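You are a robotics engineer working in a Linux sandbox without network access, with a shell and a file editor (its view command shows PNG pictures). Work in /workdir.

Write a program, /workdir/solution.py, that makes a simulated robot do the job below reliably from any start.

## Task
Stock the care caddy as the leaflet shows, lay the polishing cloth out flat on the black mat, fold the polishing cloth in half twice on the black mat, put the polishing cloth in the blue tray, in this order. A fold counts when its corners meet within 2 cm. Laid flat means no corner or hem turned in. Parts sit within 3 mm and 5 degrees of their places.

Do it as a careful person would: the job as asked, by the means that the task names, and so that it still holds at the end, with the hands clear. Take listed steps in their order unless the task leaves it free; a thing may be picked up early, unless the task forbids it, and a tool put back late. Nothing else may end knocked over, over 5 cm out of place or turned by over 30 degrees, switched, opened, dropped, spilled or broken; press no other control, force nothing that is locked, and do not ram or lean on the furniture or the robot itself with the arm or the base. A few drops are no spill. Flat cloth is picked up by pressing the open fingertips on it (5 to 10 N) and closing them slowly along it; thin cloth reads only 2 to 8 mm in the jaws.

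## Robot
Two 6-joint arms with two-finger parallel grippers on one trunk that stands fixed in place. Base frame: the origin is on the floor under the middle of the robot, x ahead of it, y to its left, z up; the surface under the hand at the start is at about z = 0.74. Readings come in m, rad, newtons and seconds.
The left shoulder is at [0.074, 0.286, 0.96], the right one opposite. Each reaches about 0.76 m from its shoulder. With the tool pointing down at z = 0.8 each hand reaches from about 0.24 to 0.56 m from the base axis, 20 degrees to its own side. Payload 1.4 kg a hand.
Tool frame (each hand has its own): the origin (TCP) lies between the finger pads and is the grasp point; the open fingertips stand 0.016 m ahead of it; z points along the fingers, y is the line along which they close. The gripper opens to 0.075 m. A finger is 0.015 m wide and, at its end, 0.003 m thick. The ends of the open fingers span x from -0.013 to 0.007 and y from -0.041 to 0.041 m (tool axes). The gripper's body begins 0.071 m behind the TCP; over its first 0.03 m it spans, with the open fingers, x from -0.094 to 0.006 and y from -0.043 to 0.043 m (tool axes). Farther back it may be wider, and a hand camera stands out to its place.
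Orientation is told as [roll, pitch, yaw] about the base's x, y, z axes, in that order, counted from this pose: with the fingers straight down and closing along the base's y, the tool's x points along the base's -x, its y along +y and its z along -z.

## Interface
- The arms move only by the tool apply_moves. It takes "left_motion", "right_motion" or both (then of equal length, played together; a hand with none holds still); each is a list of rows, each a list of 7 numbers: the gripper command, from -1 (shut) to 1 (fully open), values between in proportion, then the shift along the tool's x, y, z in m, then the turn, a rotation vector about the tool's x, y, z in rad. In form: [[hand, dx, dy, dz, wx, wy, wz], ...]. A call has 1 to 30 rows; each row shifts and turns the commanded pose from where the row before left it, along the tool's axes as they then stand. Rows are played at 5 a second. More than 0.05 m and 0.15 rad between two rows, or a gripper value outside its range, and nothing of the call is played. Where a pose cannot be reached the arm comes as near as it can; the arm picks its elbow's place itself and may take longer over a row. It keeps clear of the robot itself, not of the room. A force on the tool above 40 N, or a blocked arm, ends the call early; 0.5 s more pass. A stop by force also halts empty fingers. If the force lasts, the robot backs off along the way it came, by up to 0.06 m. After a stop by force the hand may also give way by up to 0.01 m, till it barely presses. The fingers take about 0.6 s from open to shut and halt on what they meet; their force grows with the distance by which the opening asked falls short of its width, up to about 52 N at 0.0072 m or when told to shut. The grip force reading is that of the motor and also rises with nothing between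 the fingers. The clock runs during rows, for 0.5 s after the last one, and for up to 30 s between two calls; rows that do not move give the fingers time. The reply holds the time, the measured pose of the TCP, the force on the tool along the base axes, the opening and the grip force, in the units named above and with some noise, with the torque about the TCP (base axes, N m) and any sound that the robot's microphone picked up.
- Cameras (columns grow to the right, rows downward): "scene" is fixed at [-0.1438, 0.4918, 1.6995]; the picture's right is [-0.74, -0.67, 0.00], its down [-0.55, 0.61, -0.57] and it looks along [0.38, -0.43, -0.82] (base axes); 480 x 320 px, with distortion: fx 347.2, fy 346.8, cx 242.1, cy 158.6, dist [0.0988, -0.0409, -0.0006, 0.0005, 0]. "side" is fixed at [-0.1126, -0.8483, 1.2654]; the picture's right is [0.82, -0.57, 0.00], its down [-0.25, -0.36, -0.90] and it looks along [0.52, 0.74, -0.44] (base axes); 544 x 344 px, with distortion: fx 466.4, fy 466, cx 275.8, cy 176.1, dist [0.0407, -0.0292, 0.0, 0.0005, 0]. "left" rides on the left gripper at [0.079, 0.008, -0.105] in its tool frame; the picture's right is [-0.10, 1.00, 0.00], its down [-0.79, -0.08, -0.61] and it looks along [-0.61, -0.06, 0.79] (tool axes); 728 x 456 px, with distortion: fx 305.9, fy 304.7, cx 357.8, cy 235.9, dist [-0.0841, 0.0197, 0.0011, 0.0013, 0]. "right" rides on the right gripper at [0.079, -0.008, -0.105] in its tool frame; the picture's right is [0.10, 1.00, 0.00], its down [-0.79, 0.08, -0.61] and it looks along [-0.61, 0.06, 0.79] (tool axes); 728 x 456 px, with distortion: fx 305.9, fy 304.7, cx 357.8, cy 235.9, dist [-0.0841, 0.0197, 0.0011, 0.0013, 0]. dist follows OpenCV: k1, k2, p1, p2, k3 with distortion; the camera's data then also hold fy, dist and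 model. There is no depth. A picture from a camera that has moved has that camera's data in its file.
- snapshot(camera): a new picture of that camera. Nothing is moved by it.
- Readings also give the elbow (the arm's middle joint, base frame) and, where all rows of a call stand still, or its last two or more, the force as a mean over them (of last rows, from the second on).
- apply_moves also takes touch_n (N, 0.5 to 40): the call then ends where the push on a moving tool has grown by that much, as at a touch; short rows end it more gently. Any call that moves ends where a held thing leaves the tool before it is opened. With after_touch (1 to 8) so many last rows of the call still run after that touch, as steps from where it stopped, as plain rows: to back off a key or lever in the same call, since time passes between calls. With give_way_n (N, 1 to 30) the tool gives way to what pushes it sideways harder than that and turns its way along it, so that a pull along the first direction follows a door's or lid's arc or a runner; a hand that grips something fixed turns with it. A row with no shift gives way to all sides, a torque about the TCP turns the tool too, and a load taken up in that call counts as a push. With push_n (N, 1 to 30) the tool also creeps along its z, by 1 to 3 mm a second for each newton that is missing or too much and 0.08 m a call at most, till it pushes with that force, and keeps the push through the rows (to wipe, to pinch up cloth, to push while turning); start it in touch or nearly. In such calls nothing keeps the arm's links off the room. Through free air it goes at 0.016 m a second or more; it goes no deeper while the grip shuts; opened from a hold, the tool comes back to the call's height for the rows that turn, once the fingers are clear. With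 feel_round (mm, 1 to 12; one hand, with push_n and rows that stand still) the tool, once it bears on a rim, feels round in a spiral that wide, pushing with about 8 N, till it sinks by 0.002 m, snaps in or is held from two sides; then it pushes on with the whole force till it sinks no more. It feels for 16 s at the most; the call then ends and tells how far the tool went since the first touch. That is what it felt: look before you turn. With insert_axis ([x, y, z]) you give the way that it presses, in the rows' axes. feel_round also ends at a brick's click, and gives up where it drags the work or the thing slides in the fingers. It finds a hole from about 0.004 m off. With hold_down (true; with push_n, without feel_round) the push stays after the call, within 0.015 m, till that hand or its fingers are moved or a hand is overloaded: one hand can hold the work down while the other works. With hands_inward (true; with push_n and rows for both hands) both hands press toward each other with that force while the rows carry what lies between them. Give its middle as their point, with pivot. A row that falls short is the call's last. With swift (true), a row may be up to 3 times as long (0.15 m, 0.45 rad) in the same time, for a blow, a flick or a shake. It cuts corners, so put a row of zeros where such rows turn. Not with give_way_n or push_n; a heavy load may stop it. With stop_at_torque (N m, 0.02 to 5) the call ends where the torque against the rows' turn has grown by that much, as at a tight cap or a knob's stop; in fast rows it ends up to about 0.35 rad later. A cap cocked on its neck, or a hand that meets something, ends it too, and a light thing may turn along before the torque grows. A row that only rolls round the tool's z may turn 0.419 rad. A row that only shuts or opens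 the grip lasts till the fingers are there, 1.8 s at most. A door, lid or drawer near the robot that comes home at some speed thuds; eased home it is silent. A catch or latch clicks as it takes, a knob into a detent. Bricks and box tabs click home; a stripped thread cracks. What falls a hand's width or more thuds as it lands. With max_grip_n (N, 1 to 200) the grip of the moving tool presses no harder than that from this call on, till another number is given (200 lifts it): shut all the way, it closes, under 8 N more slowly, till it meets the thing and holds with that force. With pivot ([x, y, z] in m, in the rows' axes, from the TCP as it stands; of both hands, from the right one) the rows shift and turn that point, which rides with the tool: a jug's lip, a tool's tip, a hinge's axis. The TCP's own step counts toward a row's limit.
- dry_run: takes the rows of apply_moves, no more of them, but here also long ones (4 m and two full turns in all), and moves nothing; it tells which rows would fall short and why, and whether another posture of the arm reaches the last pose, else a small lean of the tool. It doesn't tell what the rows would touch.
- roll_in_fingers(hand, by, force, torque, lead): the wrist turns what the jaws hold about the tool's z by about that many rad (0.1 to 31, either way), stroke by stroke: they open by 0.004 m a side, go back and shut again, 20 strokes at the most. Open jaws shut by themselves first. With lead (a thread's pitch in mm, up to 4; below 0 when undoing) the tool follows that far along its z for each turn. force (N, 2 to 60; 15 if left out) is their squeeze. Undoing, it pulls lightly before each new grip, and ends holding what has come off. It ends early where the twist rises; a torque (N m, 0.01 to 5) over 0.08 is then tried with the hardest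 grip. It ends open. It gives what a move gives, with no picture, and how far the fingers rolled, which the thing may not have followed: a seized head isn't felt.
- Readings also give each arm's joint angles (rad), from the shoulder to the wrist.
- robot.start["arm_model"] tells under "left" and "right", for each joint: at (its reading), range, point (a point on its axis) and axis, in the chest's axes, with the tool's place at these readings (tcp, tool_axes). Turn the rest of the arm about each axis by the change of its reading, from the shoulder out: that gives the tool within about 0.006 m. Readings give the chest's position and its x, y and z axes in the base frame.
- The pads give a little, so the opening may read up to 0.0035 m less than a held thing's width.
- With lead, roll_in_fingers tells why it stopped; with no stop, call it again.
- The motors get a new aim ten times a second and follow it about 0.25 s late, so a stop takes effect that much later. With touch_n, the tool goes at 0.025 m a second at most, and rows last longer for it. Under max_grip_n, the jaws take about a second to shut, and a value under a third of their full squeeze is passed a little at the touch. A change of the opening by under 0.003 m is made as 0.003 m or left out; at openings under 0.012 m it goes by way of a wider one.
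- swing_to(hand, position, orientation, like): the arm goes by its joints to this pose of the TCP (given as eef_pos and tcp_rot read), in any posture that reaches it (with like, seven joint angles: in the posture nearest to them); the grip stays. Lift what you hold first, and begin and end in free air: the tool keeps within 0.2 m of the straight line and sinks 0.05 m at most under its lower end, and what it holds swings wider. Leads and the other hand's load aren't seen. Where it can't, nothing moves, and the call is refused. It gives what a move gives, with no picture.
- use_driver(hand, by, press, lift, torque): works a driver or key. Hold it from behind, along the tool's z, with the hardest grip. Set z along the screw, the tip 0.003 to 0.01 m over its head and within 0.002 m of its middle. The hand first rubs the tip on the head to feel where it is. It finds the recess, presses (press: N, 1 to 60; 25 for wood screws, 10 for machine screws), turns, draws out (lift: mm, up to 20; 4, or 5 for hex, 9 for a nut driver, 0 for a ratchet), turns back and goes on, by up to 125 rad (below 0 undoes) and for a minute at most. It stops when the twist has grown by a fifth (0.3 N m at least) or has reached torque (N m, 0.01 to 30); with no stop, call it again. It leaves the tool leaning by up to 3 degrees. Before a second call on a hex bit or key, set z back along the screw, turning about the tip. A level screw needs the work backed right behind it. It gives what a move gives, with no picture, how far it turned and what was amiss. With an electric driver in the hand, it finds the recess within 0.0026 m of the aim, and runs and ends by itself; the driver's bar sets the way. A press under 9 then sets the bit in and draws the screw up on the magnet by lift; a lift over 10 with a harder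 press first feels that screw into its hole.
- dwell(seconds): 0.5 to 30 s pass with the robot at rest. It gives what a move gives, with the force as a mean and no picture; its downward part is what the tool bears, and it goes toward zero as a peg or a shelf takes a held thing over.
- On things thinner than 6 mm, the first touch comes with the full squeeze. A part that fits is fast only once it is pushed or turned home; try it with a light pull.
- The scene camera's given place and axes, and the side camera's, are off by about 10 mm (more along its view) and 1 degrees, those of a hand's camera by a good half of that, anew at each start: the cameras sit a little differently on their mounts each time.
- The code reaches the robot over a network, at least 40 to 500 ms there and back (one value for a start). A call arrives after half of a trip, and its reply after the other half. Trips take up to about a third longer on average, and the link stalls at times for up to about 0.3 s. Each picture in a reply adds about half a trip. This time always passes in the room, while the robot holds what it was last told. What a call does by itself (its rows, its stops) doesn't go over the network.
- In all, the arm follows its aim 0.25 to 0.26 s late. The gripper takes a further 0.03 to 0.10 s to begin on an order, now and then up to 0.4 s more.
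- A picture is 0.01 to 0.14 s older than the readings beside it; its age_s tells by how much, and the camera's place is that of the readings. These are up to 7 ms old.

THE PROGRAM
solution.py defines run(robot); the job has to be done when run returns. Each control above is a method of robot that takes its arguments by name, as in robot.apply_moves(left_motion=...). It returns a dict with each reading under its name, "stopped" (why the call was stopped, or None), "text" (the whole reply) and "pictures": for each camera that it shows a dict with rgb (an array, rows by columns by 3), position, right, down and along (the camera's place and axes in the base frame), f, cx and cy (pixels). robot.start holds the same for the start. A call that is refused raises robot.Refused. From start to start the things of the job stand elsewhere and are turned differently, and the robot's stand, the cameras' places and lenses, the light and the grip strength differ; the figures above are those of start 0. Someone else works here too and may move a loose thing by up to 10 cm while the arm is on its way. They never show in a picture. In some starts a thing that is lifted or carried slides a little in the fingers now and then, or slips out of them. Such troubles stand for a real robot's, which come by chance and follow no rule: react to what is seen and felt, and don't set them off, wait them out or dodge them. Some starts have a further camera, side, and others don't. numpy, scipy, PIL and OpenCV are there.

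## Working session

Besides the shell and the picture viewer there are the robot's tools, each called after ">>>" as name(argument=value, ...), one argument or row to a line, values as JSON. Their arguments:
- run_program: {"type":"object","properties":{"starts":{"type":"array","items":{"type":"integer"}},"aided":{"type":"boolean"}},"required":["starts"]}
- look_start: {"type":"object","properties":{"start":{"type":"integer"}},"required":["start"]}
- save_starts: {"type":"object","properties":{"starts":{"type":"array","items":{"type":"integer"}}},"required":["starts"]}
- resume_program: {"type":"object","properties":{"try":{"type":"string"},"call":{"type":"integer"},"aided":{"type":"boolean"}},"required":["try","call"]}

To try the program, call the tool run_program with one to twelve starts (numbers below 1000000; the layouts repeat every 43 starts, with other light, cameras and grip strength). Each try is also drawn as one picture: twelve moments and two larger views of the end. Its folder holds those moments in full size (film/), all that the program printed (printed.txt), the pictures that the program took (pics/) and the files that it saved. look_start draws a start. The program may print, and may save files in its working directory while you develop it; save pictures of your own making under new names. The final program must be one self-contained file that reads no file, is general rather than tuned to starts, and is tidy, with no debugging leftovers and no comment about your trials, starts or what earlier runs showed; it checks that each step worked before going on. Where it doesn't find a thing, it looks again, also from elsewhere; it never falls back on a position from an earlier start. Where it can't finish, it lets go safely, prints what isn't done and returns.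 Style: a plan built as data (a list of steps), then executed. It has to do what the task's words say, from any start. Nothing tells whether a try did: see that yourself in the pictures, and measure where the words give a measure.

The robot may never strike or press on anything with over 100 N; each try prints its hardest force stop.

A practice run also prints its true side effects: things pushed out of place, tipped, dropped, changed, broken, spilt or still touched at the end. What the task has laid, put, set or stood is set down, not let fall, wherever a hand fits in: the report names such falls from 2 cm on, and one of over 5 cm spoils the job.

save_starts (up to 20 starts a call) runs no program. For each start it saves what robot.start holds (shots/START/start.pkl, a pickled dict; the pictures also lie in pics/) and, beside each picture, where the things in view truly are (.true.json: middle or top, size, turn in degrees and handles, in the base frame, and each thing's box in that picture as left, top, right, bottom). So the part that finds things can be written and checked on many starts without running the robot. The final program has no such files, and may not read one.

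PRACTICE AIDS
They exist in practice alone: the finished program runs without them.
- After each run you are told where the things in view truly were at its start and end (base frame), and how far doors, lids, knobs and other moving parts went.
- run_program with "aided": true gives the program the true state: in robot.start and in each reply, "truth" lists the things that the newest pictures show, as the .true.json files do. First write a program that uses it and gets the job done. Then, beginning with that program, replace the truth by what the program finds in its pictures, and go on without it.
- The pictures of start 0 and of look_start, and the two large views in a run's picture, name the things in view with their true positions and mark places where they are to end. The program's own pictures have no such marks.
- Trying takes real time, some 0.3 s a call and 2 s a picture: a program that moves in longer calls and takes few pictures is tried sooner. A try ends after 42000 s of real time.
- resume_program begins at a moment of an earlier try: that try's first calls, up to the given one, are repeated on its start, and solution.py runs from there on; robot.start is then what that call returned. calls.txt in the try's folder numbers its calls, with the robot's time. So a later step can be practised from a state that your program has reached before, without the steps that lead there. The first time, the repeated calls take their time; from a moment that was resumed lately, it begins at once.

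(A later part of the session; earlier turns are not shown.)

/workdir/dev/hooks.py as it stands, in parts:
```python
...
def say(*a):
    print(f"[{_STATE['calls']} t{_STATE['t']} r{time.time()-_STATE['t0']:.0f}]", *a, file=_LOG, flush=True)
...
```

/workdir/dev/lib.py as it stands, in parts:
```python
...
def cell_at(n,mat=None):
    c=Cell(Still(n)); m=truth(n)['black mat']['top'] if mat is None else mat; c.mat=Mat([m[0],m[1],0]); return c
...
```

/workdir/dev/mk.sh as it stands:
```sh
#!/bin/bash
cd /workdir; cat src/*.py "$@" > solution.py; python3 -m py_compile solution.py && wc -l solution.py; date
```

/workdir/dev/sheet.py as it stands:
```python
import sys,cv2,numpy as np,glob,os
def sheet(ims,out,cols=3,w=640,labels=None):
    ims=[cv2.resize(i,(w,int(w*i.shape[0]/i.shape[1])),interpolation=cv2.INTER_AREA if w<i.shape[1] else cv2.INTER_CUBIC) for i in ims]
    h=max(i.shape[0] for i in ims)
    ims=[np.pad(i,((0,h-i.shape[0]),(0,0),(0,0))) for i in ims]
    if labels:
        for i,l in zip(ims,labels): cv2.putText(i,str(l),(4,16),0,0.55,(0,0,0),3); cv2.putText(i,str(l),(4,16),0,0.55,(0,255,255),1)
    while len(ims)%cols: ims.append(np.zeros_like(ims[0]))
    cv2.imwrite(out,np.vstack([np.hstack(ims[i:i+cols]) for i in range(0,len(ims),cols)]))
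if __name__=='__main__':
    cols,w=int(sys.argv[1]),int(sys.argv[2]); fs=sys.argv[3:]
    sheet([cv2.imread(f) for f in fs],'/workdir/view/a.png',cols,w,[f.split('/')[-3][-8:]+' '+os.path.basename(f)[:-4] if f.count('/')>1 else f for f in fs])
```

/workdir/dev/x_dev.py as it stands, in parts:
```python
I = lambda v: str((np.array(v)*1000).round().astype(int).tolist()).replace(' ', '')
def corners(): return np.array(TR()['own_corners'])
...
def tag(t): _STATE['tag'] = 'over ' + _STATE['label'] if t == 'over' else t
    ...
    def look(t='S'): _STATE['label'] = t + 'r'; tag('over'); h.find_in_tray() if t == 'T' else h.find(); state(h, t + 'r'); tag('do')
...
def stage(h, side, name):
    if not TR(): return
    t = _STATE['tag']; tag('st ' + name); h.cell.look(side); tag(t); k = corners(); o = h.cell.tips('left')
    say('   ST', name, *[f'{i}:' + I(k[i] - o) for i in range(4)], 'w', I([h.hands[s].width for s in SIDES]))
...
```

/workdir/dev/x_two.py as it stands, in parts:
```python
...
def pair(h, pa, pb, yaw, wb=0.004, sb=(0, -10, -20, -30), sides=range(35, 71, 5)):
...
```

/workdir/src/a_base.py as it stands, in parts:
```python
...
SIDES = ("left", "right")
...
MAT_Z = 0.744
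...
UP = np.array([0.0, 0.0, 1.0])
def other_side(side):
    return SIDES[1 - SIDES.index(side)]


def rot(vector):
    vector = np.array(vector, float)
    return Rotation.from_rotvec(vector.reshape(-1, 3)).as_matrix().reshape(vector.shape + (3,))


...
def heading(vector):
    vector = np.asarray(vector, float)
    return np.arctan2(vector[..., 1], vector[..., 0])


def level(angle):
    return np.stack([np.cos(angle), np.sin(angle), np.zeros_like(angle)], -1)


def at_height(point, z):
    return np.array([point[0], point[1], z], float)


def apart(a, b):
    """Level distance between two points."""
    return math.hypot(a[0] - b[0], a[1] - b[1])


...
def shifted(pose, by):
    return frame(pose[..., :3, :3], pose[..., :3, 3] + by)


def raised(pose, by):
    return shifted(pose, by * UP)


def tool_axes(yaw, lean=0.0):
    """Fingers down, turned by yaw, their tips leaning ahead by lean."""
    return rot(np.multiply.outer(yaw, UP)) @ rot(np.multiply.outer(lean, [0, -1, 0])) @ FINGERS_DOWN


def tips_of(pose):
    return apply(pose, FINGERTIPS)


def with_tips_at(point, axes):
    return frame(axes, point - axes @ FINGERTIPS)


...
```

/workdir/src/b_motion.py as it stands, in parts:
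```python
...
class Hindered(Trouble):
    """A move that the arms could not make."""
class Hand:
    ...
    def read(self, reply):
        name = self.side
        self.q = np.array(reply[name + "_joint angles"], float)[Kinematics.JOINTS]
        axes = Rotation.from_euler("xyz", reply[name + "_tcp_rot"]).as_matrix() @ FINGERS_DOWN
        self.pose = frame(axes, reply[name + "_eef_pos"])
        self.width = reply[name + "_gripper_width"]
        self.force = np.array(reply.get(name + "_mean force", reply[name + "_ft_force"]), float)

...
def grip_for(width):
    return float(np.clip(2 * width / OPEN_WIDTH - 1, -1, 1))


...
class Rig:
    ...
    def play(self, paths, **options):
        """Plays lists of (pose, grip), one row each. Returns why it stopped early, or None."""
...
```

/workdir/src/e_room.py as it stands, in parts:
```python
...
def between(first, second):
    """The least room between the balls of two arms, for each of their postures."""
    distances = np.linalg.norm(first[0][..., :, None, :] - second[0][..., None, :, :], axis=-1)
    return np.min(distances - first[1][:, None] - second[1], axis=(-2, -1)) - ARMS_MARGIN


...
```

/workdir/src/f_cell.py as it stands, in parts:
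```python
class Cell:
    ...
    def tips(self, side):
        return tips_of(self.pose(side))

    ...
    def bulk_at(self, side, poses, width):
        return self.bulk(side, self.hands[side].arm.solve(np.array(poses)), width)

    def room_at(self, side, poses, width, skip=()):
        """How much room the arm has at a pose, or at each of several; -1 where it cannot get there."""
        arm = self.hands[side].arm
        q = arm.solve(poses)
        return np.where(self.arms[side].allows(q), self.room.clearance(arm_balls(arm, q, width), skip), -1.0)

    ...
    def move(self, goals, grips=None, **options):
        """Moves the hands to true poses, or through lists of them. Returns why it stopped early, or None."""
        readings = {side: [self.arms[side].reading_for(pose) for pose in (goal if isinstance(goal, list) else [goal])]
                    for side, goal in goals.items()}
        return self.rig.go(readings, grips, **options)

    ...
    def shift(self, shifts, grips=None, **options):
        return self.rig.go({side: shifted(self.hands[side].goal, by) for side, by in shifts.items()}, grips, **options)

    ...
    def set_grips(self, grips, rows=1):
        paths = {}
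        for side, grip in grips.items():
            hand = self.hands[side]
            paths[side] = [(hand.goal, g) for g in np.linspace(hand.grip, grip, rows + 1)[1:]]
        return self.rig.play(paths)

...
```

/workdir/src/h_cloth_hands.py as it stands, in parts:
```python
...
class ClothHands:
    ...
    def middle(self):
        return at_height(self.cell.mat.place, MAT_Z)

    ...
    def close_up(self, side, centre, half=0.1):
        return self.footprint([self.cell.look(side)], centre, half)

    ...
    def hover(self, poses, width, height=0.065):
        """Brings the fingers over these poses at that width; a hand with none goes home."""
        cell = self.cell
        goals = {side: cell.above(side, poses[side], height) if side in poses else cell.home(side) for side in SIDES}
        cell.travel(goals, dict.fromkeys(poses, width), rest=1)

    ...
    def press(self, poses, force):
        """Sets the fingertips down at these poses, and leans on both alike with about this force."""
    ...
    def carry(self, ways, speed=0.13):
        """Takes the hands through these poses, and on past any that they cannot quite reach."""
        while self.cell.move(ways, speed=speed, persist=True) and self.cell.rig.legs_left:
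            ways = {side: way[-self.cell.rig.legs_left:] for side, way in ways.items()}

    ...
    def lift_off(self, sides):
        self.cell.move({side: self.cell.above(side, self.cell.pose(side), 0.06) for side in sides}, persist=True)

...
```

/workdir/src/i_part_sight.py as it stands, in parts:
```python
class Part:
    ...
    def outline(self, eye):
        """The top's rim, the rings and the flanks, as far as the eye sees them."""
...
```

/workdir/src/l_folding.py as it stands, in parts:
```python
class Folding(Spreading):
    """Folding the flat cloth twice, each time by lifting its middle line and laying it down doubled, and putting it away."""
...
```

View /workdir/view/a.png

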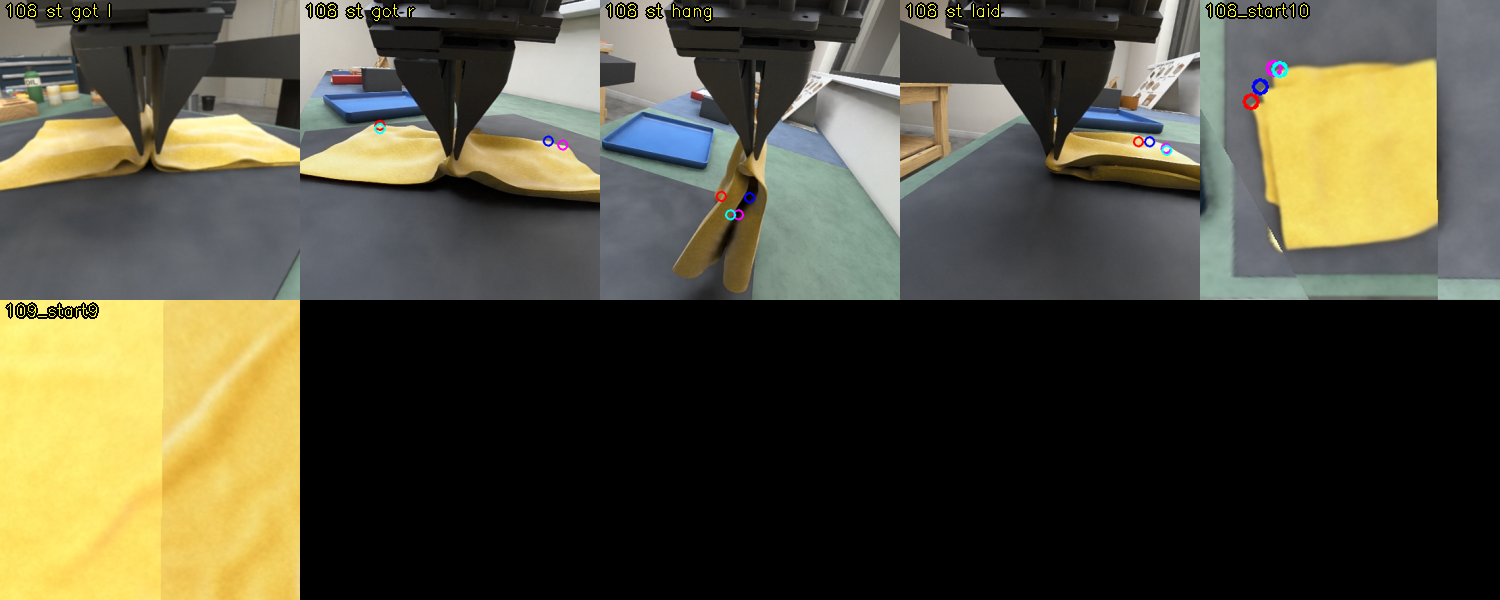

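```bash
cd /workdir; cat >> dev/x_sim.py <<'EOF'
def astride(h, pf, pn, width, tilts, leans=(range(0, 65, 5), range(-20, 45, 5)), want=(10, 10), far='left'):
    """poses closing along the line between a far and a near point"""
    c = h.cell; yaw = heading(pf - pn); found = {}
    for side, p, way, ls, w in ((far, pf, 1, leans[0], want[0]), (other_side(far), pn, -1, leans[1], want[1])):
        g = np.array(list(itertools.product(tilts, ls)), float); r = np.radians(g)
        poses = with_tips_at(p, rot(np.outer(way*r[:, 0], level(yaw + math.pi/2))) @ tool_axes(np.full(len(g), yaw - h.hands[side].sign*math.pi/2), r[:, 1]))
        ok = c.room_at(side, raised(poses, 0.002), width) > 0.002
        found[side] = [((l - w)**2 + 2*(t - tilts[0])**2, pose, c.bulk_at(side, [pose], width), (int(t), int(l))) for (t, l), pose in zip(g[ok], poses[ok])]
    for l, r in sorted(itertools.product(found['left'], found['right']), key=lambda pair: pair[0][0] + pair[1][0]):
        if between(l[2], r[2]).min() > 0.008: _STATE.setdefault('pairs', []).append((l[3], r[3])); return l[1], r[1]
    raise Hindered(f'no pair {I(pf)} {I(pn)} {[len(f) for f in found.values()]}')
def g3(h, d=26, gap=8, tilt=7, F=8.0, lay=None, bias=0, stop=False, spread=0, want=(45, -10), stay=1.0):
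    cell, quad = h.cell, h.quad; lay = lay or h.SECOND_LAYING; ahead = level(quad.yaw); along = np.cross(UP, ahead); W = (d + gap)/1000; d = d/1000
    way = dict(left=1, right=-1); inner = {s: at_height(quad.middle + way[s]*(quad.size[0]/2 - d)*ahead, MAT_Z + 0.002) for s in SIDES}
    astride(h, inner['left'], inner['right'], 0.004, (tilt,)); leans = [[p[1]] for p in _STATE['pairs'][-1]]
    poses = dict(zip(SIDES, astride(h, inner['left'] + W/2*ahead, inner['right'] - W/2*ahead, W, (tilt,), leans))); say('   g3', _STATE.pop('pairs'))
    h.hover(poses, W, 0.09)
    for s in SIDES:
        tag('st over ' + s[0]); cloth = h.close_up(s, quad.middle, 0.26); p = tips_of(poses[s]); o = cloth.outline[cloth.free] - p; k = corners()
        edge = o[(np.abs(o @ along) < 0.05) & (np.abs(o @ ahead) < 0.05)] @ ahead * way[s]; mid = k.mean(0)
        poses[s] = shifted(poses[s], (np.median(edge) - (d - W/2))*way[s]*ahead + ((mid - p) @ along - bias/1000)*along); say('   aim', s[0], len(edge), I(np.median(edge)), I((mid - p) @ along))
    k0 = corners(); h.press(poses, F); tag('st down'); [cell.look(s) for s in SIDES]
    ws = np.r_[np.linspace(W, 0.005, 6)[1:], 0.005, 0.005]
    paths = {s: [(shifted(h.hands[s].goal, -stay*(W - w)/2*way[s]*ahead), grip_for(w) if i < 5 else -1.0) for i, w in enumerate(ws)] for s in SIDES}
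    if cell.rig.play(paths): cell.set_grips(dict.fromkeys(SIDES, -1.0), 3)
    poses = {s: shifted(poses[s], -(stay*(W - 0.005)/2 - spread/2000)*way[s]*ahead) for s in SIDES}
    cell.move({s: raised(p, 0.03) for s, p in poses.items()}, speed=0.1, persist=True); tag('st got'); [cell.look(s) for s in SIDES]
    k = corners(); say('   w', I([h.hands[s].width for s in SIDES]), 'true', I((k - cell.tips('left')) @ along), 'moved', I((k - k0) @ along), I((k - k0) @ ahead), 'z', I(k[:, 2] - MAT_Z), 'tips', [I(cell.tips(s) - tips_of(poses[s])) for s in SIDES])
    if stop: return
    far, near = tips_of(poses['left']), tips_of(poses['right']); middle, half, yaw = (far + near)/2, apart(far, near)/2, heading(far - near)
    run = np.clip(0.0, h.middle[1] + 0.1, h.middle[1] + 0.12) - middle[1]
    st = [(0.0, 0.08, yaw/2, (20, 20)), ((run - lay[0][0])/2, 0.13, 0.0, (30, 10))] + [(run - b, z, 0.0, want) for b, z in lay]
    pairs = [astride(h, *[middle + [0, y, z] + w*half*level(t) for w in (1, -1)], 0.004, (tilt, 0, -10, 15, 25), want=wn) for y, z, t, wn in st]; say('  ', str(_STATE.pop('pairs')).replace(' ', ''))
    ways = dict(zip(SIDES, map(list, zip(*pairs))))
    h.carry({s: w[:3] for s, w in ways.items()}); stage(h, 'right', 'hang')
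    h.carry({s: w[3:] for s, w in ways.items()}); stage(h, 'right', 'laid')
    cell.rig.play({s: [(shifted(h.hands[s].goal, w/2*way[s]*level(0)), grip_for(w)) for w in (0.01, 0.02, 0.03, 0.04, 0.04)] for s in SIDES})
    cell.shift({s: 0.008*UP + 0.015*way[s]*level(0) + [0, 0.02, 0] for s in SIDES}, speed=0.06); h.lift_off(SIDES)
EOF
cat >> dev/resume.txt <<'EOF'
110 104_start31 171 look('F');g3(h);look('G')
111 055_start10 102 look('F');g3(h,d=30,tilt=6);look('G')
EOF
dev/mk.sh dev/hooks.py dev/x_dev.py dev/x_sim.py
cat > dev/t_f.py <<'EOF'
from lib import *
_STATE={}
exec(open('/workdir/dev/x_sim.py').read()); I=lambda v: str((np.array(v)*1000).round().astype(int).tolist())
c=cell_at(0,(0.453,-0.12)); h=Folding(c)
for far in SIDES:
  print(far,'y=',(-0.15,-0.1,-0.05,0,0.05,0.1,0.15))
  for x in (0.34,0.38,0.41):
    out=[]
    for y in (-0.15,-0.1,-0.05,0,0.05,0.1,0.15):
        p=at_height((x,y),MAT_Z+0.002); d=0.046*level(0)
        try: astride(h,p+d,p-d,0.004,(7,),far=far); out.append('/'.join(str(q[1]) for q in _STATE['pairs'][-1]))
        except Hindered as e: out.append('  -  ')
    print(x,*out)
EOF
./py dev/t_f.py
```

```text
2944 solution.py
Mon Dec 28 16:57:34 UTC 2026
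left y= (-0.15, -0.1, -0.05, 0, 0.05, 0.1, 0.15)
0.34   -     -     -     -     -     -     -  
0.38   -     -     -     -     -     -     -  
0.41   -     -     -     -     -     -     -  
right y= (-0.15, -0.1, -0.05, 0, 0.05, 0.1, 0.15)
0.34   -     -     -     -     -     -     -  
0.38   -     -     -     -     -     -     -  
0.41   -     -     -     -     -     -     -  
```

```bash
cd /workdir && ls && wc -l src/*.py && cat dev/resume.txt | tail -15 && cat dev/mk.sh
```

```text
__pycache__
bak_src_052
bak_src_054
bak_src_055
bak_src_063
bak_src_103
dev
pics
py
runs
shots
solution.py
src
src_old
start0
view
   170 src/a_base.py
   187 src/b_motion.py
   202 src/c_view.py
   213 src/d_landmarks.py
   106 src/e_calibration.py
    87 src/e_room.py
   242 src/f_cell.py
   143 src/g_cloth_sight.py
   250 src/h_cloth_hands.py
   153 src/i_part_sight.py
   425 src/j_stocking.py
   272 src/k_spreading.py
   192 src/l_folding.py
    73 src/m_plan.py
  2715 total
097 055_start10 102 look('F');e1(h,[(0,18,50,10),(-85,7,60,2),(85,7,45,14)]);look('F')
098 055_start31 168 look('F');f11(h,e=4);look('G')
099 055_start9 158 look('F');f11(h,e=4);look('G')
100 055_start10 102 look('F');f11(h,e=4,W1=36);look('G')
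101 055_start31 168 look('F');e2(h,[(0,10,55,14,25),(-85,10,55,14,25),(85,15,55,14,25)]);look('F')
102 055_start10 102 look('F');e2(h,[(0,10,55,16,-25),(-85,10,55,16,-25),(85,10,55,16,25)]);look('F')
103 055_start9 158 look('F');e2(h,[(0,10,55,18,25),(-85,10,55,18,-25),(85,10,55,18,0)]);look('F')
104 055_start31 148 look();upto(10);plan[9].__dict__.update(tries=1,fall_back=None);plan[8].__dict__.update(fall_back=None);8
105 104_start31 171 look('G');h.fold_again();look('G')
106 055_start9 141 look();upto(10);plan[9].__dict__.update(tries=1,fall_back=None);plan[8].__dict__.update(fall_back=None);8
107 055_start10 83 look();upto(10);plan[9].__dict__.update(tries=1,fall_back=None);plan[8].__dict__.update(fall_back=None);8
108 055_start10 83 look();g1(h,55,(0.41,-0.075));look('F');g2(h);look('G')
109 055_start9 141 look();g1(h,55,(0.39,-0.075));look('F');g2(h);look('G')
110 104_start31 171 look('F');g3(h);look('G')
111 055_start10 102 look('F');g3(h,d=30,tilt=6);look('G')
#!/bin/bash
cd /workdir; cat src/*.py "$@" > solution.py; python3 -m py_compile solution.py && wc -l solution.py; date
```

```bash
cd /workdir && cat src/l_folding.py
```

```text
class Folding(Spreading):
    """Folding the flat cloth twice, each time by lifting its middle line and laying it down doubled, and putting it away."""

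    # The way of the fingers as they lay a doubled cloth down, as (distance before the end, height).
    FIRST_LAYING = [(0.21, 0.185), (0.205, 0.135), (0.19, 0.115), (0.13, 0.105), (0.07, 0.06), (0.03, 0.025), (0.008, 0.012), (0, 0.004)]
    SECOND_LAYING = [(0.26, 0.165), (0.25, 0.135), (0.17, 0.108), (0.115, 0.085), (0.07, 0.052), (0.035, 0.028), (0.008, 0.016), (0, 0.01)]

    HEMS, HEM_WIDTH = {"left": [2, 3], "right": [0, 1]}, 0.045
    FAR_WIDTH, NEAR_WIDTH, FAR_BIAS, NEAR_BIAS = 0.052, 0.052, 0.002, -0.003

    def is_halved(self):
        quad = self.quad
        return self.on_mat() and quad.fill > 0.95 and 0.135 < quad.box.min() < 0.156 and 0.275 < quad.size[1] < 0.3

    def is_bundle(self):
        """Whether the cloth has about the shape that two folds give it."""
        return 0.015 < self.seen.area < 0.024 and self.quad.fill > 0.78 and self.quad.box.max() < 0.18

    def is_quartered(self):
        return self.is_bundle() and self.on_mat() and self.quad.fill > 0.92 and self.quad.box.max() < 0.153

    def in_tray_axes(self, points):
        return apply(inverse(level_frame(self.cell.tray.place)), points)[..., :2]

    def is_over_tray(self):
        return self.is_bundle() and np.abs(self.in_tray_axes(self.seen.middle)).max() < 0.07

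    def is_in_tray(self):
        return self.is_bundle() and np.abs(self.in_tray_axes(self.seen.outline)).max() < Tray.half[0] + 0.003

    def reaches(self, cloth, point, inward):
        """How far a close picture shows the cloth to reach from a point near its edge: to the right, to the left and outward."""
        offsets = cloth.outline[cloth.free] - point
        depth, aside = offsets @ inward, offsets @ np.cross(UP, inward)
        ends = [(np.abs(depth - 0.04) < 0.028) & (sign * aside > 0.06) for sign in (-1, 1)]
        if min(end.sum() for end in ends) < 15:
            raise Hindered("the ends of the cloth are not in view")
        lines = [np.polyfit(depth[end], aside[end], 1) for end in ends]
        edge = (np.abs(aside) < 0.05) & (depth < 0.05)
        return [abs(offset) / math.hypot(1, slope) for slope, offset in lines] + [-np.median(depth[edge]) if edge.sum() > 10 else np.nan]

    def pinch_middles(self, tracks, width, force, inset, bias=0.0, within=0.0045, tries=4):
        """Each hand pinches midway along its edge of the cloth, and sets the cloth down to try again if that is seen to be off."""
        cell, nudges = self.cell, dict.fromkeys((track.side for track in tracks), 0.0)
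        for left_to_go in reversed(range(tries)):
            for track in tracks:
                inward, point = track.grasp.inward, tips_of(track.poses[0])
                right, left, out = self.reaches(self.close_up(track.side, self.quad.middle, 0.26), point, inward)
                track.poses[0] = shifted(track.poses[0], ((left - right) / 2 + bias + nudges[track.side]) * np.cross(UP, inward)
                                         + np.nan_to_num(inset - out) * inward)
                aimed(self, track, right, left, out)
            held, missed = self.pinch({track.side: track.poses[0] for track in tracks}, width, force, 0.022), []
            for track in tracks:
                right, left, _ = self.reaches(self.close_up(track.side, self.quad.middle, 0.26), cell.tips(track.side), track.grasp.inward)
                off = (right - left) / 2 - bias
                pinched(self, track, right, left, off)
                if track.side not in held or left_to_go and (abs(off) > within or right + left > 0.265):
                    nudges[track.side] -= np.clip(0.4 * off, -0.004, 0.004) * (track.side in held)
                    missed.append(track)
            if not missed:
                return
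            tracks = missed
            cell.move({track.side: raised(track.poses[0], 0.006) for track in tracks}, speed=0.1, persist=True)
            cell.set_grips({track.side: grip_for(width) for track in tracks}, 5)
            cell.move({track.side: cell.above(track.side, track.poses[0], 0.08) for track in tracks}, rest=1)
        raise Hindered("the cloth did not come up in the fingers")

    def hem_tracks(self, side, point):
        """Tracks on which a hand lifts the cloth by this point of a side hem, and lays it down square to the robot."""
        cell, quad, sign = self.cell, self.quad, self.hands[side].sign
        end = np.array([max(self.middle[0] - 0.135, 0.31), self.best_place()[1] + sign * (apart(point, quad.middle) + 0.003), MAT_Z])
        stations = [(point + rise * UP, quad.yaw) for rise in (0.07, 0.13, 0.18)] + [(end + [back, 0, rise], 0.0) for back, rise in self.FIRST_LAYING]
        tracks = []
        for askew, lean in itertools.product((0.0, 0.2, 0.4), (0.15, 0.27, 0.0)):
            turn = -sign * (math.pi / 2 - askew)
            first = with_tips_at(point, tool_axes(quad.yaw + turn, lean))
            if cell.room_at(side, first, self.HEM_WIDTH) > 0.002:
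                poses = [cell.leaning(side, spot, tool_axes(yaw + turn, lean), width=0.01) for spot, yaw in stations]
                if not any(pose is None for pose in poses):
                    tracks.append(Track(side, Grasp(point, level(quad.yaw - sign * math.pi / 2)), 3 * askew + abs(lean - 0.15), [first] + poses))
        return tracks

    def fold_once(self):
        """Both hands lift the cloth by the middles of its side hems, and lay it down with the fold toward the robot."""
        hems = {side: self.quad.corners[self.HEMS[side]].mean(axis=0) for side in SIDES}
        team = self.pick(self.teams({side: self.hem_tracks(side, at_height(hems[side] + 0.017 * unit(self.quad.middle - hems[side]), MAT_Z))
                                     for side in SIDES}, 8))
        self.hover({track.side: track.poses[0] for track in team}, self.HEM_WIDTH, 0.11)
        self.pinch_middles(team, self.HEM_WIDTH, self.FORCE, 0.017)
        spare = (apart(*[self.cell.tips(side) for side in SIDES]) - apart(*[track.grasp.point for track in team])) / 2
        self.carry({track.side: [shifted(pose, -spare * track.grasp.inward) for pose in track.poses[1:]] for track in team})
        self.let_go(dict.fromkeys(SIDES, level(0.0)), wipe=0.025)

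    def abreast(self, far, near, width=0.004, rolls=(0, -10, -20, -30)):
        """Poses for the left and right hand on two points of a ridge. They are too close for both to stand upright, so the left lies over."""
        cell, yaw = self.cell, heading(far - near)
        choices = {"left": (far, 0.004, [(roll + 0.3 * abs(lean), roll, lean) for roll in range(50, 71, 5) for lean in range(-10, 31, 5)]),
                   "right": (near, width, [(0.4 * lean - 1.2 * roll, roll, lean) for roll in rolls for lean in range(5, 46, 5)])}
        found = []
        for side, (point, span, tilts) in choices.items():
            costs, rolled, leans = np.radians(tilts).T
            poses = with_tips_at(point, rot(yaw * UP) @ rot(np.outer(rolled, [-1, 0, 0])) @ tool_axes(0.0 * leans, leans))
            fitting = cell.room_at(side, poses, max(span, 0.02 * (side == "left"))) > 0.002
            found.append([(cost, pose, cell.bulk_at(side, [pose], span)) for cost, pose in zip(costs[fitting], poses[fitting])])
        for left, right in sorted(itertools.product(*found), key=lambda pair: pair[0][0] + pair[1][0]):
            if between(left[2], right[2]).min() > 0.012:
                return left[1], right[1]
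        raise Hindered("the hands cannot get at the cloth there")

    def fold_again(self):
        """The hands lift the halved cloth by the middles of its open edge and its fold, and lay it down with the new fold to the left."""
        cell, quad, ahead = self.cell, self.quad, level(self.quad.yaw)
        far, near = [at_height(quad.middle + way * (quad.size[0] / 2 - inset) * ahead, MAT_Z) for way, inset in ((1, 0.014), (-1, 0.018))]
        lean = self.on_table("left", far, [quad.yaw], self.FAR_WIDTH)[0]
        if not np.isfinite(lean):
            raise Hindered("the hands cannot get at the cloth there")
        first = Track("left", Grasp(far, -ahead), 0.0, [with_tips_at(far, tool_axes(quad.yaw, lean))])
        self.hover({"left": first.poses[0]}, self.FAR_WIDTH, 0.11)
        self.pinch_middles([first], self.FAR_WIDTH, 10.0, 0.014, self.FAR_BIAS)
        far = tips_of(first.poses[0])
        lying, upright = self.abreast(far + 0.016 * UP, near, self.NEAR_WIDTH, (0,))
        cell.move({"left": lying}, speed=0.08, persist=True)
        cell.travel({"right": cell.above("right", upright, 0.08)}, {"right": self.NEAR_WIDTH}, rest=1)
        second = Track("right", Grasp(near, ahead), 0.0, [upright])
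        self.pinch_middles([second], self.NEAR_WIDTH, 10.0, 0.018, self.NEAR_BIAS)
        near = tips_of(second.poses[0])
        middle, half, yaw = (far + near) / 2, apart(far, near) / 2, heading(far - near)
        run = np.clip(0.0, self.middle[1] + 0.1, self.middle[1] + 0.12) - middle[1]
        stations = [(0.0, 0.04, yaw), (0.0, 0.08, yaw / 2), ((run - self.SECOND_LAYING[0][0]) / 2, 0.13, 0.0)]
        stations += [(run - back, rise, 0.0) for back, rise in self.SECOND_LAYING]
        pairs = [self.abreast(*[middle + [0, y, z] + way * half * level(yaw) for way in (1, -1)]) for y, z, yaw in stations]
        ways = dict(zip(SIDES, map(list, zip(*pairs))))
        self.carry({s: w[:4] for s, w in ways.items()}); stage(self, 'right', 'hang')
        self.carry({s: w[4:] for s, w in ways.items()}); stage(self, 'right', 'laid')
        upward = cell.pose("left")[:3, 1] * np.sign(cell.pose("left")[2, 1])
        cell.rig.play({"left": [(shifted(self.hands["left"].goal, width / 2 * upward), grip_for(width)) for width in (0.008, 0.014, 0.02, 0.02)]})
        cell.shift({"left": [0, 0.03, 0.008]}, speed=0.06)
        cell.shift({"left": [0, 0.03, 0.05]}, speed=0.15)
        self.let_go({"right": level(-math.pi / 2)}, 0.035, wipe=0.025)

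    def square_up(self, width=0.07):
        """Closes the fingers part way on the stack of corners from both sides, which pushes the layers into line."""
        corner, inward = self.quad.corners[0], self.quad.inwards[0]
        cell, point = self.cell, at_height(corner + 0.017 * inward, MAT_Z)
        teams = [team for side in SIDES for team in self.teams(
            {side: [self.track(side, Grasp(point, inward), option, []) for option in self.options(side, point, heading(inward), width)
                    if abs(wrap(option[1] - heading(inward), math.pi)) < 0.3]})]
        track, = self.pick(teams, width)
        self.hover({track.side: track.poses[0]}, width)
        tip = self.tip_in(self.close_up(track.side, corner), corner, -inward)
        self.press({track.side: shifted(track.poses[0], (tip - corner) * [1, 1, 0] - 0.003 * inward)}, 6.0)
        cell.set_grips({track.side: grip_for(0.016)}, round(width / 0.009))
        cell.set_grips({track.side: grip_for(0.045)}, 3)
        self.lift_off([track.side])

    def find_tray(self):
        view = self.cell.look_at("left", self.cell.tray.place, 0.04, 0.26)
        self.cell.tray = self.cell.find(Tray, "left", [view], ndimage.binary_dilation(view.cached(clothiness) > 0.7, iterations=4))
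        return view

    def find_in_tray(self):
        view = self.find_tray()
        self.seen = self.look_round(at_height(self.cell.tray.place, MAT_Z), [view])
        if self.seen.area < 0.006 or not self.seen.free.all():
            return self.find()
        self.quad = Quad(self.seen)

    def centre_in_tray(self):
        middle = at_height(self.cell.tray.place, MAT_Z)
        off = (self.seen.middle - middle) * [1, 1, 0]
        self.drag(["left"], self.seen.middle - 0.035 * unit(off), -off)

    def put_away(self):
        """The left hand takes the folded cloth by the corner where both folds meet, and draws it over the rim into the tray."""
        cell, side, quad = self.cell, "left", self.quad
        self.find_tray()
        corner, outward = quad.corners[2], -quad.inwards[2]
        grasp, way = Grasp(at_height(corner - 0.026 * outward, MAT_Z), -outward), level(wrap(cell.tray.place[2], math.pi / 2) + math.pi / 4)
        end = at_height(cell.tray.place, MAT_Z) + 0.073 * way + 0.012 * np.cross(UP, way)
        stations = [(grasp.point + share * (end - 0.09 * way - grasp.point) + rise * UP, share)
                    for share, rise in ((0.15, 0.05), (0.6, 0.055), (1.0, 0.055))]
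        stations += [(end - back * way + rise * UP, 1.0) for back, rise in ((0.04, 0.04), (0.005, 0.025), (0.0, 0.008))]
        track, = self.pick(self.teams({side: [self.track(side, grasp, option, stations, wrap(heading(way) - heading(outward)))
                                              for option in self.options(side, grasp.point, heading(outward), 0.06)[:8]]}), 0.03)
        self.hover({side: track.poses[0]}, 0.06)
        tip = self.tip_in(self.close_up(side, corner), corner, outward)
        if not self.pinch({side: shifted(track.poses[0], (tip + 0.004 * outward - corner) * [1, 1, 0])}, 0.06, 6.0, 0.025):
            raise Hindered("the cloth did not come up in the fingers")
        self.carry({side: track.poses[1:]})
        self.let_go({side: np.zeros(3)}, 0.03)
```

```bash
cd /workdir && cat src/h_cloth_hands.py
```

```text
class Grasp:
    """A place to pinch the cloth, the way into the cloth from there, and the tip that it was measured from."""

    def __init__(self, point, inward, tip=None):
        self.point, self.inward, self.tip = np.array(point, float), inward, tip


class Track:
    """One hand's way with the cloth: its poses from the pinch on, and how far it turns on the way."""

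    def __init__(self, side, grasp, cost, poses, turn=0.0):
        self.side, self.grasp, self.cost, self.poses, self.turn = side, grasp, cost, poses, turn
        self.bulk = None

    def inward(self):
        return rot(self.turn * UP) @ self.grasp.inward


class ClothHands:
    """Finding the cloth, and pinching, sliding and releasing it."""

    WIDTH, FORCE, DEPTH = 0.045, 7.0, 0.026
    ROUNDS, LEVEL = 2, 1.0

    def __init__(self, cell):
        self.cell, self.hands = cell, cell.hands
        self.seen = self.quad = None

    @property
    def middle(self):
        return at_height(self.cell.mat.place, MAT_Z)

    def on_ground(self, point):
        return at_height(point, self.cell.ground(point))

    def footprint(self, views, centre, half, step=0.001):
        things, walls = [[thing for name, thing in self.cell.room.things.items() if name in names] for names in ([*HOLES, "caddy"], ["leaflet"])]
        return Footprint(views, centre, half, self.cell.ground(centre) + 0.003, things, step, walls)

    def close_up(self, side, centre, half=0.1):
        return self.footprint([self.cell.look(side)], centre, half)

    @staticmethod
    def tip_in(cloth, near, outward, within=0.045):
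        tip = cloth.outermost(near, outward, within)
        if tip is None:
            raise Hindered("the cloth is not where it was seen")
        return tip

    def view_of_mat(self, side):
        """A picture, set right by the mat's edges where it shows them."""
        view, mat = self.cell.look(side), self.cell.mat
        cloth = ndimage.binary_dilation(view.cached(clothiness) > 0.7, iterations=6)
        seen = sight(view, mat, mat.place, (10, 5, 3), [0.008] * 3 + [0.015] * 3, cloth)
        if seen and seen[2] > 0.6:
            view.pose = view.tool @ nudge(seen[0]) @ view.mount
        return view

    def look_round(self, centre, views):
        """The cloth near this point, from as many more pictures as it takes to see all its edge."""
        side = "left" if centre[1] > self.middle[1] else "right"
        for back, yaw in [(0.16, -0.35), (0.13, 0.45), (0.05, -1.1), (0.05, 1.1)]:
            views = views + [self.cell.look_at(side, centre, back, 0.22, yaw)]
            cloth = self.footprint(views, centre, 0.26)
            if len(views) > 1 and cloth.free.all():
                break
        return cloth

    def find(self):
        """Looks for the cloth on the mat, and round the mat if it is not there."""
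        cell, (x, y, _) = self.cell, self.middle
        with contextlib.suppress(Hindered):
            cell.travel({side: cell.stance(side, [max(x - 0.06, 0.27), y + hand.sign * 0.21, 1.06], -hand.sign * 0.9)
                         for side, hand in self.hands.items()}, dict.fromkeys(SIDES, OPEN_WIDTH), rest=1)
        views = [self.view_of_mat(side) for side in SIDES]
        rough = self.footprint(views, self.middle, 0.56, 0.004)
        places = [rough.middle] * bool(rough.area > 0.006) + list(self.middle + [[0.12, 0.36, 0], [-0.1, 0.36, 0], [0, -0.3, 0], [-0.15, 0, 0]])
        for place in places:
            on_mat = cell.ground(place) == MAT_Z
            self.seen = self.footprint(views, place, 0.28)
            if not (on_mat and self.seen.area > 0.006 and self.seen.free.all()):
                self.seen = self.look_round(place, views * on_mat)
            if self.seen.area > 0.006:
                self.quad = Quad(self.seen)
                return
        raise Trouble("the polishing cloth was not found")

    def on_mat(self):
        return bool(np.all(np.abs(apply(inverse(level_frame(self.cell.mat.place)), self.seen.outline)[:, :2]) < MAT_HALF))

    def holds(self, side):
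        return self.hands[side].grip < -0.9 and 0.0005 < self.hands[side].width < 0.03

    def on_table(self, side, points, yaws, width):
        """For each yaw, the least lean (nan if there is none) at which both fingertips can stand on this point, or on each of several."""
        leans, fitting = np.radians([0, 8, 16, -8, 24, 32, -16, 40]), True
        for point in np.atleast_2d(points):
            poses = with_tips_at(point, tool_axes(np.asarray(yaws, float)[:, None], leans))
            fitting &= (self.cell.room_at(side, poses, width + 0.005) > 0.002) & (self.cell.room_at(side, raised(poses, 0.025), width) > 0.002)
        return np.where(fitting.any(axis=1), leans[fitting.argmax(axis=1)], np.nan)

    def options(self, side, points, ridge, width=WIDTH):
        """Ways to set the fingers on these points, as (cost, yaw, lean); best with the ridge between them along that heading."""
        radial = self.cell.radial(side, np.atleast_2d(points)[0])
        yaws = radial + wrap(ridge - radial + np.radians(np.arange(0, 360, 15)))
        return sorted((0.5 * abs(wrap(yaw - ridge, math.pi)) + 0.8 * abs(lean) + 0.1 * abs(yaw - radial), yaw, lean)
                      for yaw, lean in zip(yaws, self.on_table(side, points, yaws, width)) if np.isfinite(lean))

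    def along(self, side, stations, yaw, lean, turn):
        """Poses through stations (point, share of the turn done); the last stands on the table. None if out of reach."""
        poses = []
        for point, share in stations[:-1]:
            poses.append(self.cell.leaning(side, point, tool_axes(yaw + share * turn, lean * max(0.0, 1 - 2 * share))))
            if poses[-1] is None:
                return None
        end = stations[-1][0]
        last = self.on_table(side, end, [yaw + turn], 0.03)[0]
        if np.isfinite(last):
            return poses + [with_tips_at(end, tool_axes(yaw + turn, last))]
        last = self.cell.leaning(side, end + 0.008 * UP, tool_axes(yaw + turn), width=0.03)
        return None if last is None else poses + [last]

    def track(self, side, grasp, option, stations, turn=0.0):
        cost, yaw, lean = option
        poses = self.along(side, stations, yaw, lean, turn) if stations else []
        if poses is None:
            return None
        poses = [with_tips_at(grasp.point, tool_axes(yaw, lean))] + poses
        return Track(side, grasp, cost + 0.8 * math.acos(min(1.0, -poses[-1][2, 2])) + 3 * abs(poses[-1][2, 1]), poses, turn)

    def teams(self, tracks, count=3):
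        """The cheapest few choices (cost, a track for each hand that has any) in which the arms keep clear of each other."""
        waiting = {side: [Track(side, None, 0.0, [self.cell.home(side)])] for side in SIDES if side not in tracks}
        pairs = itertools.product(*[filter(None, {**tracks, **waiting}[side]) for side in SIDES])
        found = []
        for pair in sorted(pairs, key=lambda pair: pair[0].cost + pair[1].cost):
            for track in pair:
                track.bulk = track.bulk or self.cell.bulk_at(track.side, track.poses, self.WIDTH)
            if between(pair[0].bulk, pair[1].bulk).min() > 0.012:
                found.append((pair[0].cost + pair[1].cost, [track for track in pair if track.grasp]))
                if len(found) == count:
                    break
        return found

    def pick(self, teams, width=WIDTH):
        """The cheapest of these teams that the robot itself lets through."""
        for _, team in sorted(teams, key=lambda team: team[0])[:8]:
            closer = {track.side: [0, -0.015 * self.hands[track.side].sign * (len(team) - 1), 0] for track in team}
            if self.cell.can({track.side: [shifted(track.poses[0], closer[track.side])] + track.poses for track in team}, width):
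                return team
        raise Hindered("the hands cannot get at the cloth there")

    def hover(self, poses, width, height=0.065):
        """Brings the fingers over these poses at that width; a hand with none goes home."""
        cell = self.cell
        goals = {side: cell.above(side, poses[side], height) if side in poses else cell.home(side) for side in SIDES}
        cell.travel(goals, dict.fromkeys(poses, width), rest=1)

    def approach(self, poses):
        """Brings the fingertips exactly over these poses, close above the cloth."""
        self.cell.move({side: [raised(pose, 0.018), raised(pose, 0.009)] for side, pose in poses.items()}, speed=0.12, rest=1)
        self.cell.rig.trim(list(poses))

    def press(self, poses, force):
        """Sets the fingertips down at these poses, and leans on both alike with about this force."""
        self.approach(poses)
        self.cell.move(poses, speed=0.12, rest=2)
        for _ in range(self.ROUNDS):
            goals = {}
            for side, pose in poses.items():
                hand, now = self.hands[side], self.cell.pose(side)
                over = hand.force[2] - force
                turn = rot(self.LEVEL * (rotvec(pose[:3, :3] @ now[:3, :3].T) @ now[:3, 0]) * now[:3, 0])
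                goals[side] = with_tips_at(tips_of(hand.goal) + np.clip(over / (1200 if over > 0 else 450), -0.012, 0.012) * UP, turn @ hand.goal[:3, :3])
            self.cell.rig.go(goals, rest=1)

    def touch(self, poses, force):
        """Lets the shut fingertips creep down at these poses till they bear on the cloth."""
        self.approach(poses)
        self.cell.move({side: raised(pose, 0.002) for side, pose in poses.items()}, speed=0.12)
        self.cell.rig.play({side: [(self.hands[side].goal, -1.0)] * 4 for side in poses}, push_n=force)

    def pinch(self, poses, width=WIDTH, force=FORCE, lift=0.04):
        """Presses the open fingertips on the cloth, closes them and lifts a little. Returns the hands that hold it."""
        cell, hands = self.cell, {side: self.hands[side] for side in poses}
        self.press(poses, force)
        grips = [grip_for(w) for w in np.linspace(width, 0.006, round(width / 0.009))] + [-1.0]
        for _ in range(2):
            if not cell.rig.play({side: [(hand.goal, grip) for grip in grips if grip <= max(hand.grip, -1.0)] for side, hand in hands.items()}):
                break
        cell.move({side: cell.above(side, pose, lift) for side, pose in poses.items()}, dict.fromkeys(poses, -1.0), speed=0.12, persist=True)
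        return [side for side in poses if self.holds(side)]

    def carry(self, ways, speed=0.13):
        """Takes the hands through these poses, and on past any that they cannot quite reach."""
        while self.cell.move(ways, speed=speed, persist=True) and self.cell.rig.legs_left:
            ways = {side: way[-self.cell.rig.legs_left:] for side, way in ways.items()}

    def lower(self, sides):
        """Brings those of these hands that hold the cloth in the air over the mat, and down."""
        cell, ways = self.cell, {}
        for side in sides:
            point = cell.tips(side)
            if self.holds(side) and point[2] > MAT_Z + 0.03:
                spot = np.clip(point, np.maximum(self.middle - 0.16, [0.3, -1, 0]), self.middle + 0.16)
                ways[side] = [cell.stance(side, at_height(spot, z), heading(cell.pose(side)[:3, 1]) - math.pi / 2) for z in (point[2], MAT_Z + 0.008)]
        if ways:
            self.carry(ways)

    def lift_off(self, sides):
        self.cell.move({side: self.cell.above(side, self.cell.pose(side), 0.06) for side in sides}, persist=True)

    def let_go(self, inwards, width=WIDTH, wipe=0.0):
        """Opens the fingers on the table, the inner one staying where it is; wipes outward by so much, and lifts them."""
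        cell, paths = self.cell, {}
        self.lower(inwards)
        for side, inward in inwards.items():
            closing = cell.pose(side)[:3, 1] * [1, 1, 0]
            away = -width / 2 * (closing @ inward) * closing
            paths[side] = [(shifted(self.hands[side].goal, share * away), grip_for(share * width)) for share in (0.25, 0.5, 0.75, 1, 1)]
        if cell.rig.play(paths):
            cell.set_grips(dict.fromkeys(inwards, grip_for(width)), 3)
        if wipe:
            cell.shift({side: 0.006 * UP - wipe * inward for side, inward in inwards.items()}, speed=0.06)
        self.lift_off(inwards)

    def put_down(self):
        """Lowers whatever the hands hold to the mat, and opens them."""
        holding = [side for side in SIDES if self.holds(side)]
        if holding:
            self.let_go(dict.fromkeys(holding, np.zeros(3)))

    def strokes(self, side, start, end, yaw=None):
        """Tracks on which the shut fingertips slide along the table from start to end, best at this yaw."""
        return [Track(side, Grasp(start, unit(start - end)), cost, [with_tips_at(point, tool_axes(yaw, lean)) for point in (start, end)])
                for cost, yaw, lean in self.options(side, [start, end], self.cell.radial(side, start) if yaw is None else yaw, 0.01)[:9]]

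    def slide(self, team, force=4.0):
        """Presses the shut fingertips on the cloth and draws it along their tracks."""
        self.hover({track.side: track.poses[0] for track in team}, 0.0, 0.035)
        self.touch({track.side: track.poses[0] for track in team}, force)
        self.cell.shift({track.side: (track.poses[1] - track.poses[0])[:3, 3] for track in team}, speed=0.06, push_n=force)
        self.lift_off([track.side for track in team])

    def drag(self, sides, start, by):
        """One of these hands draws the cloth along from a point."""
        start = at_height(start, MAT_Z)
        self.slide(self.pick([team for side in sides for team in self.teams({side: self.strokes(side, start, start + by)})], 0.0))
```

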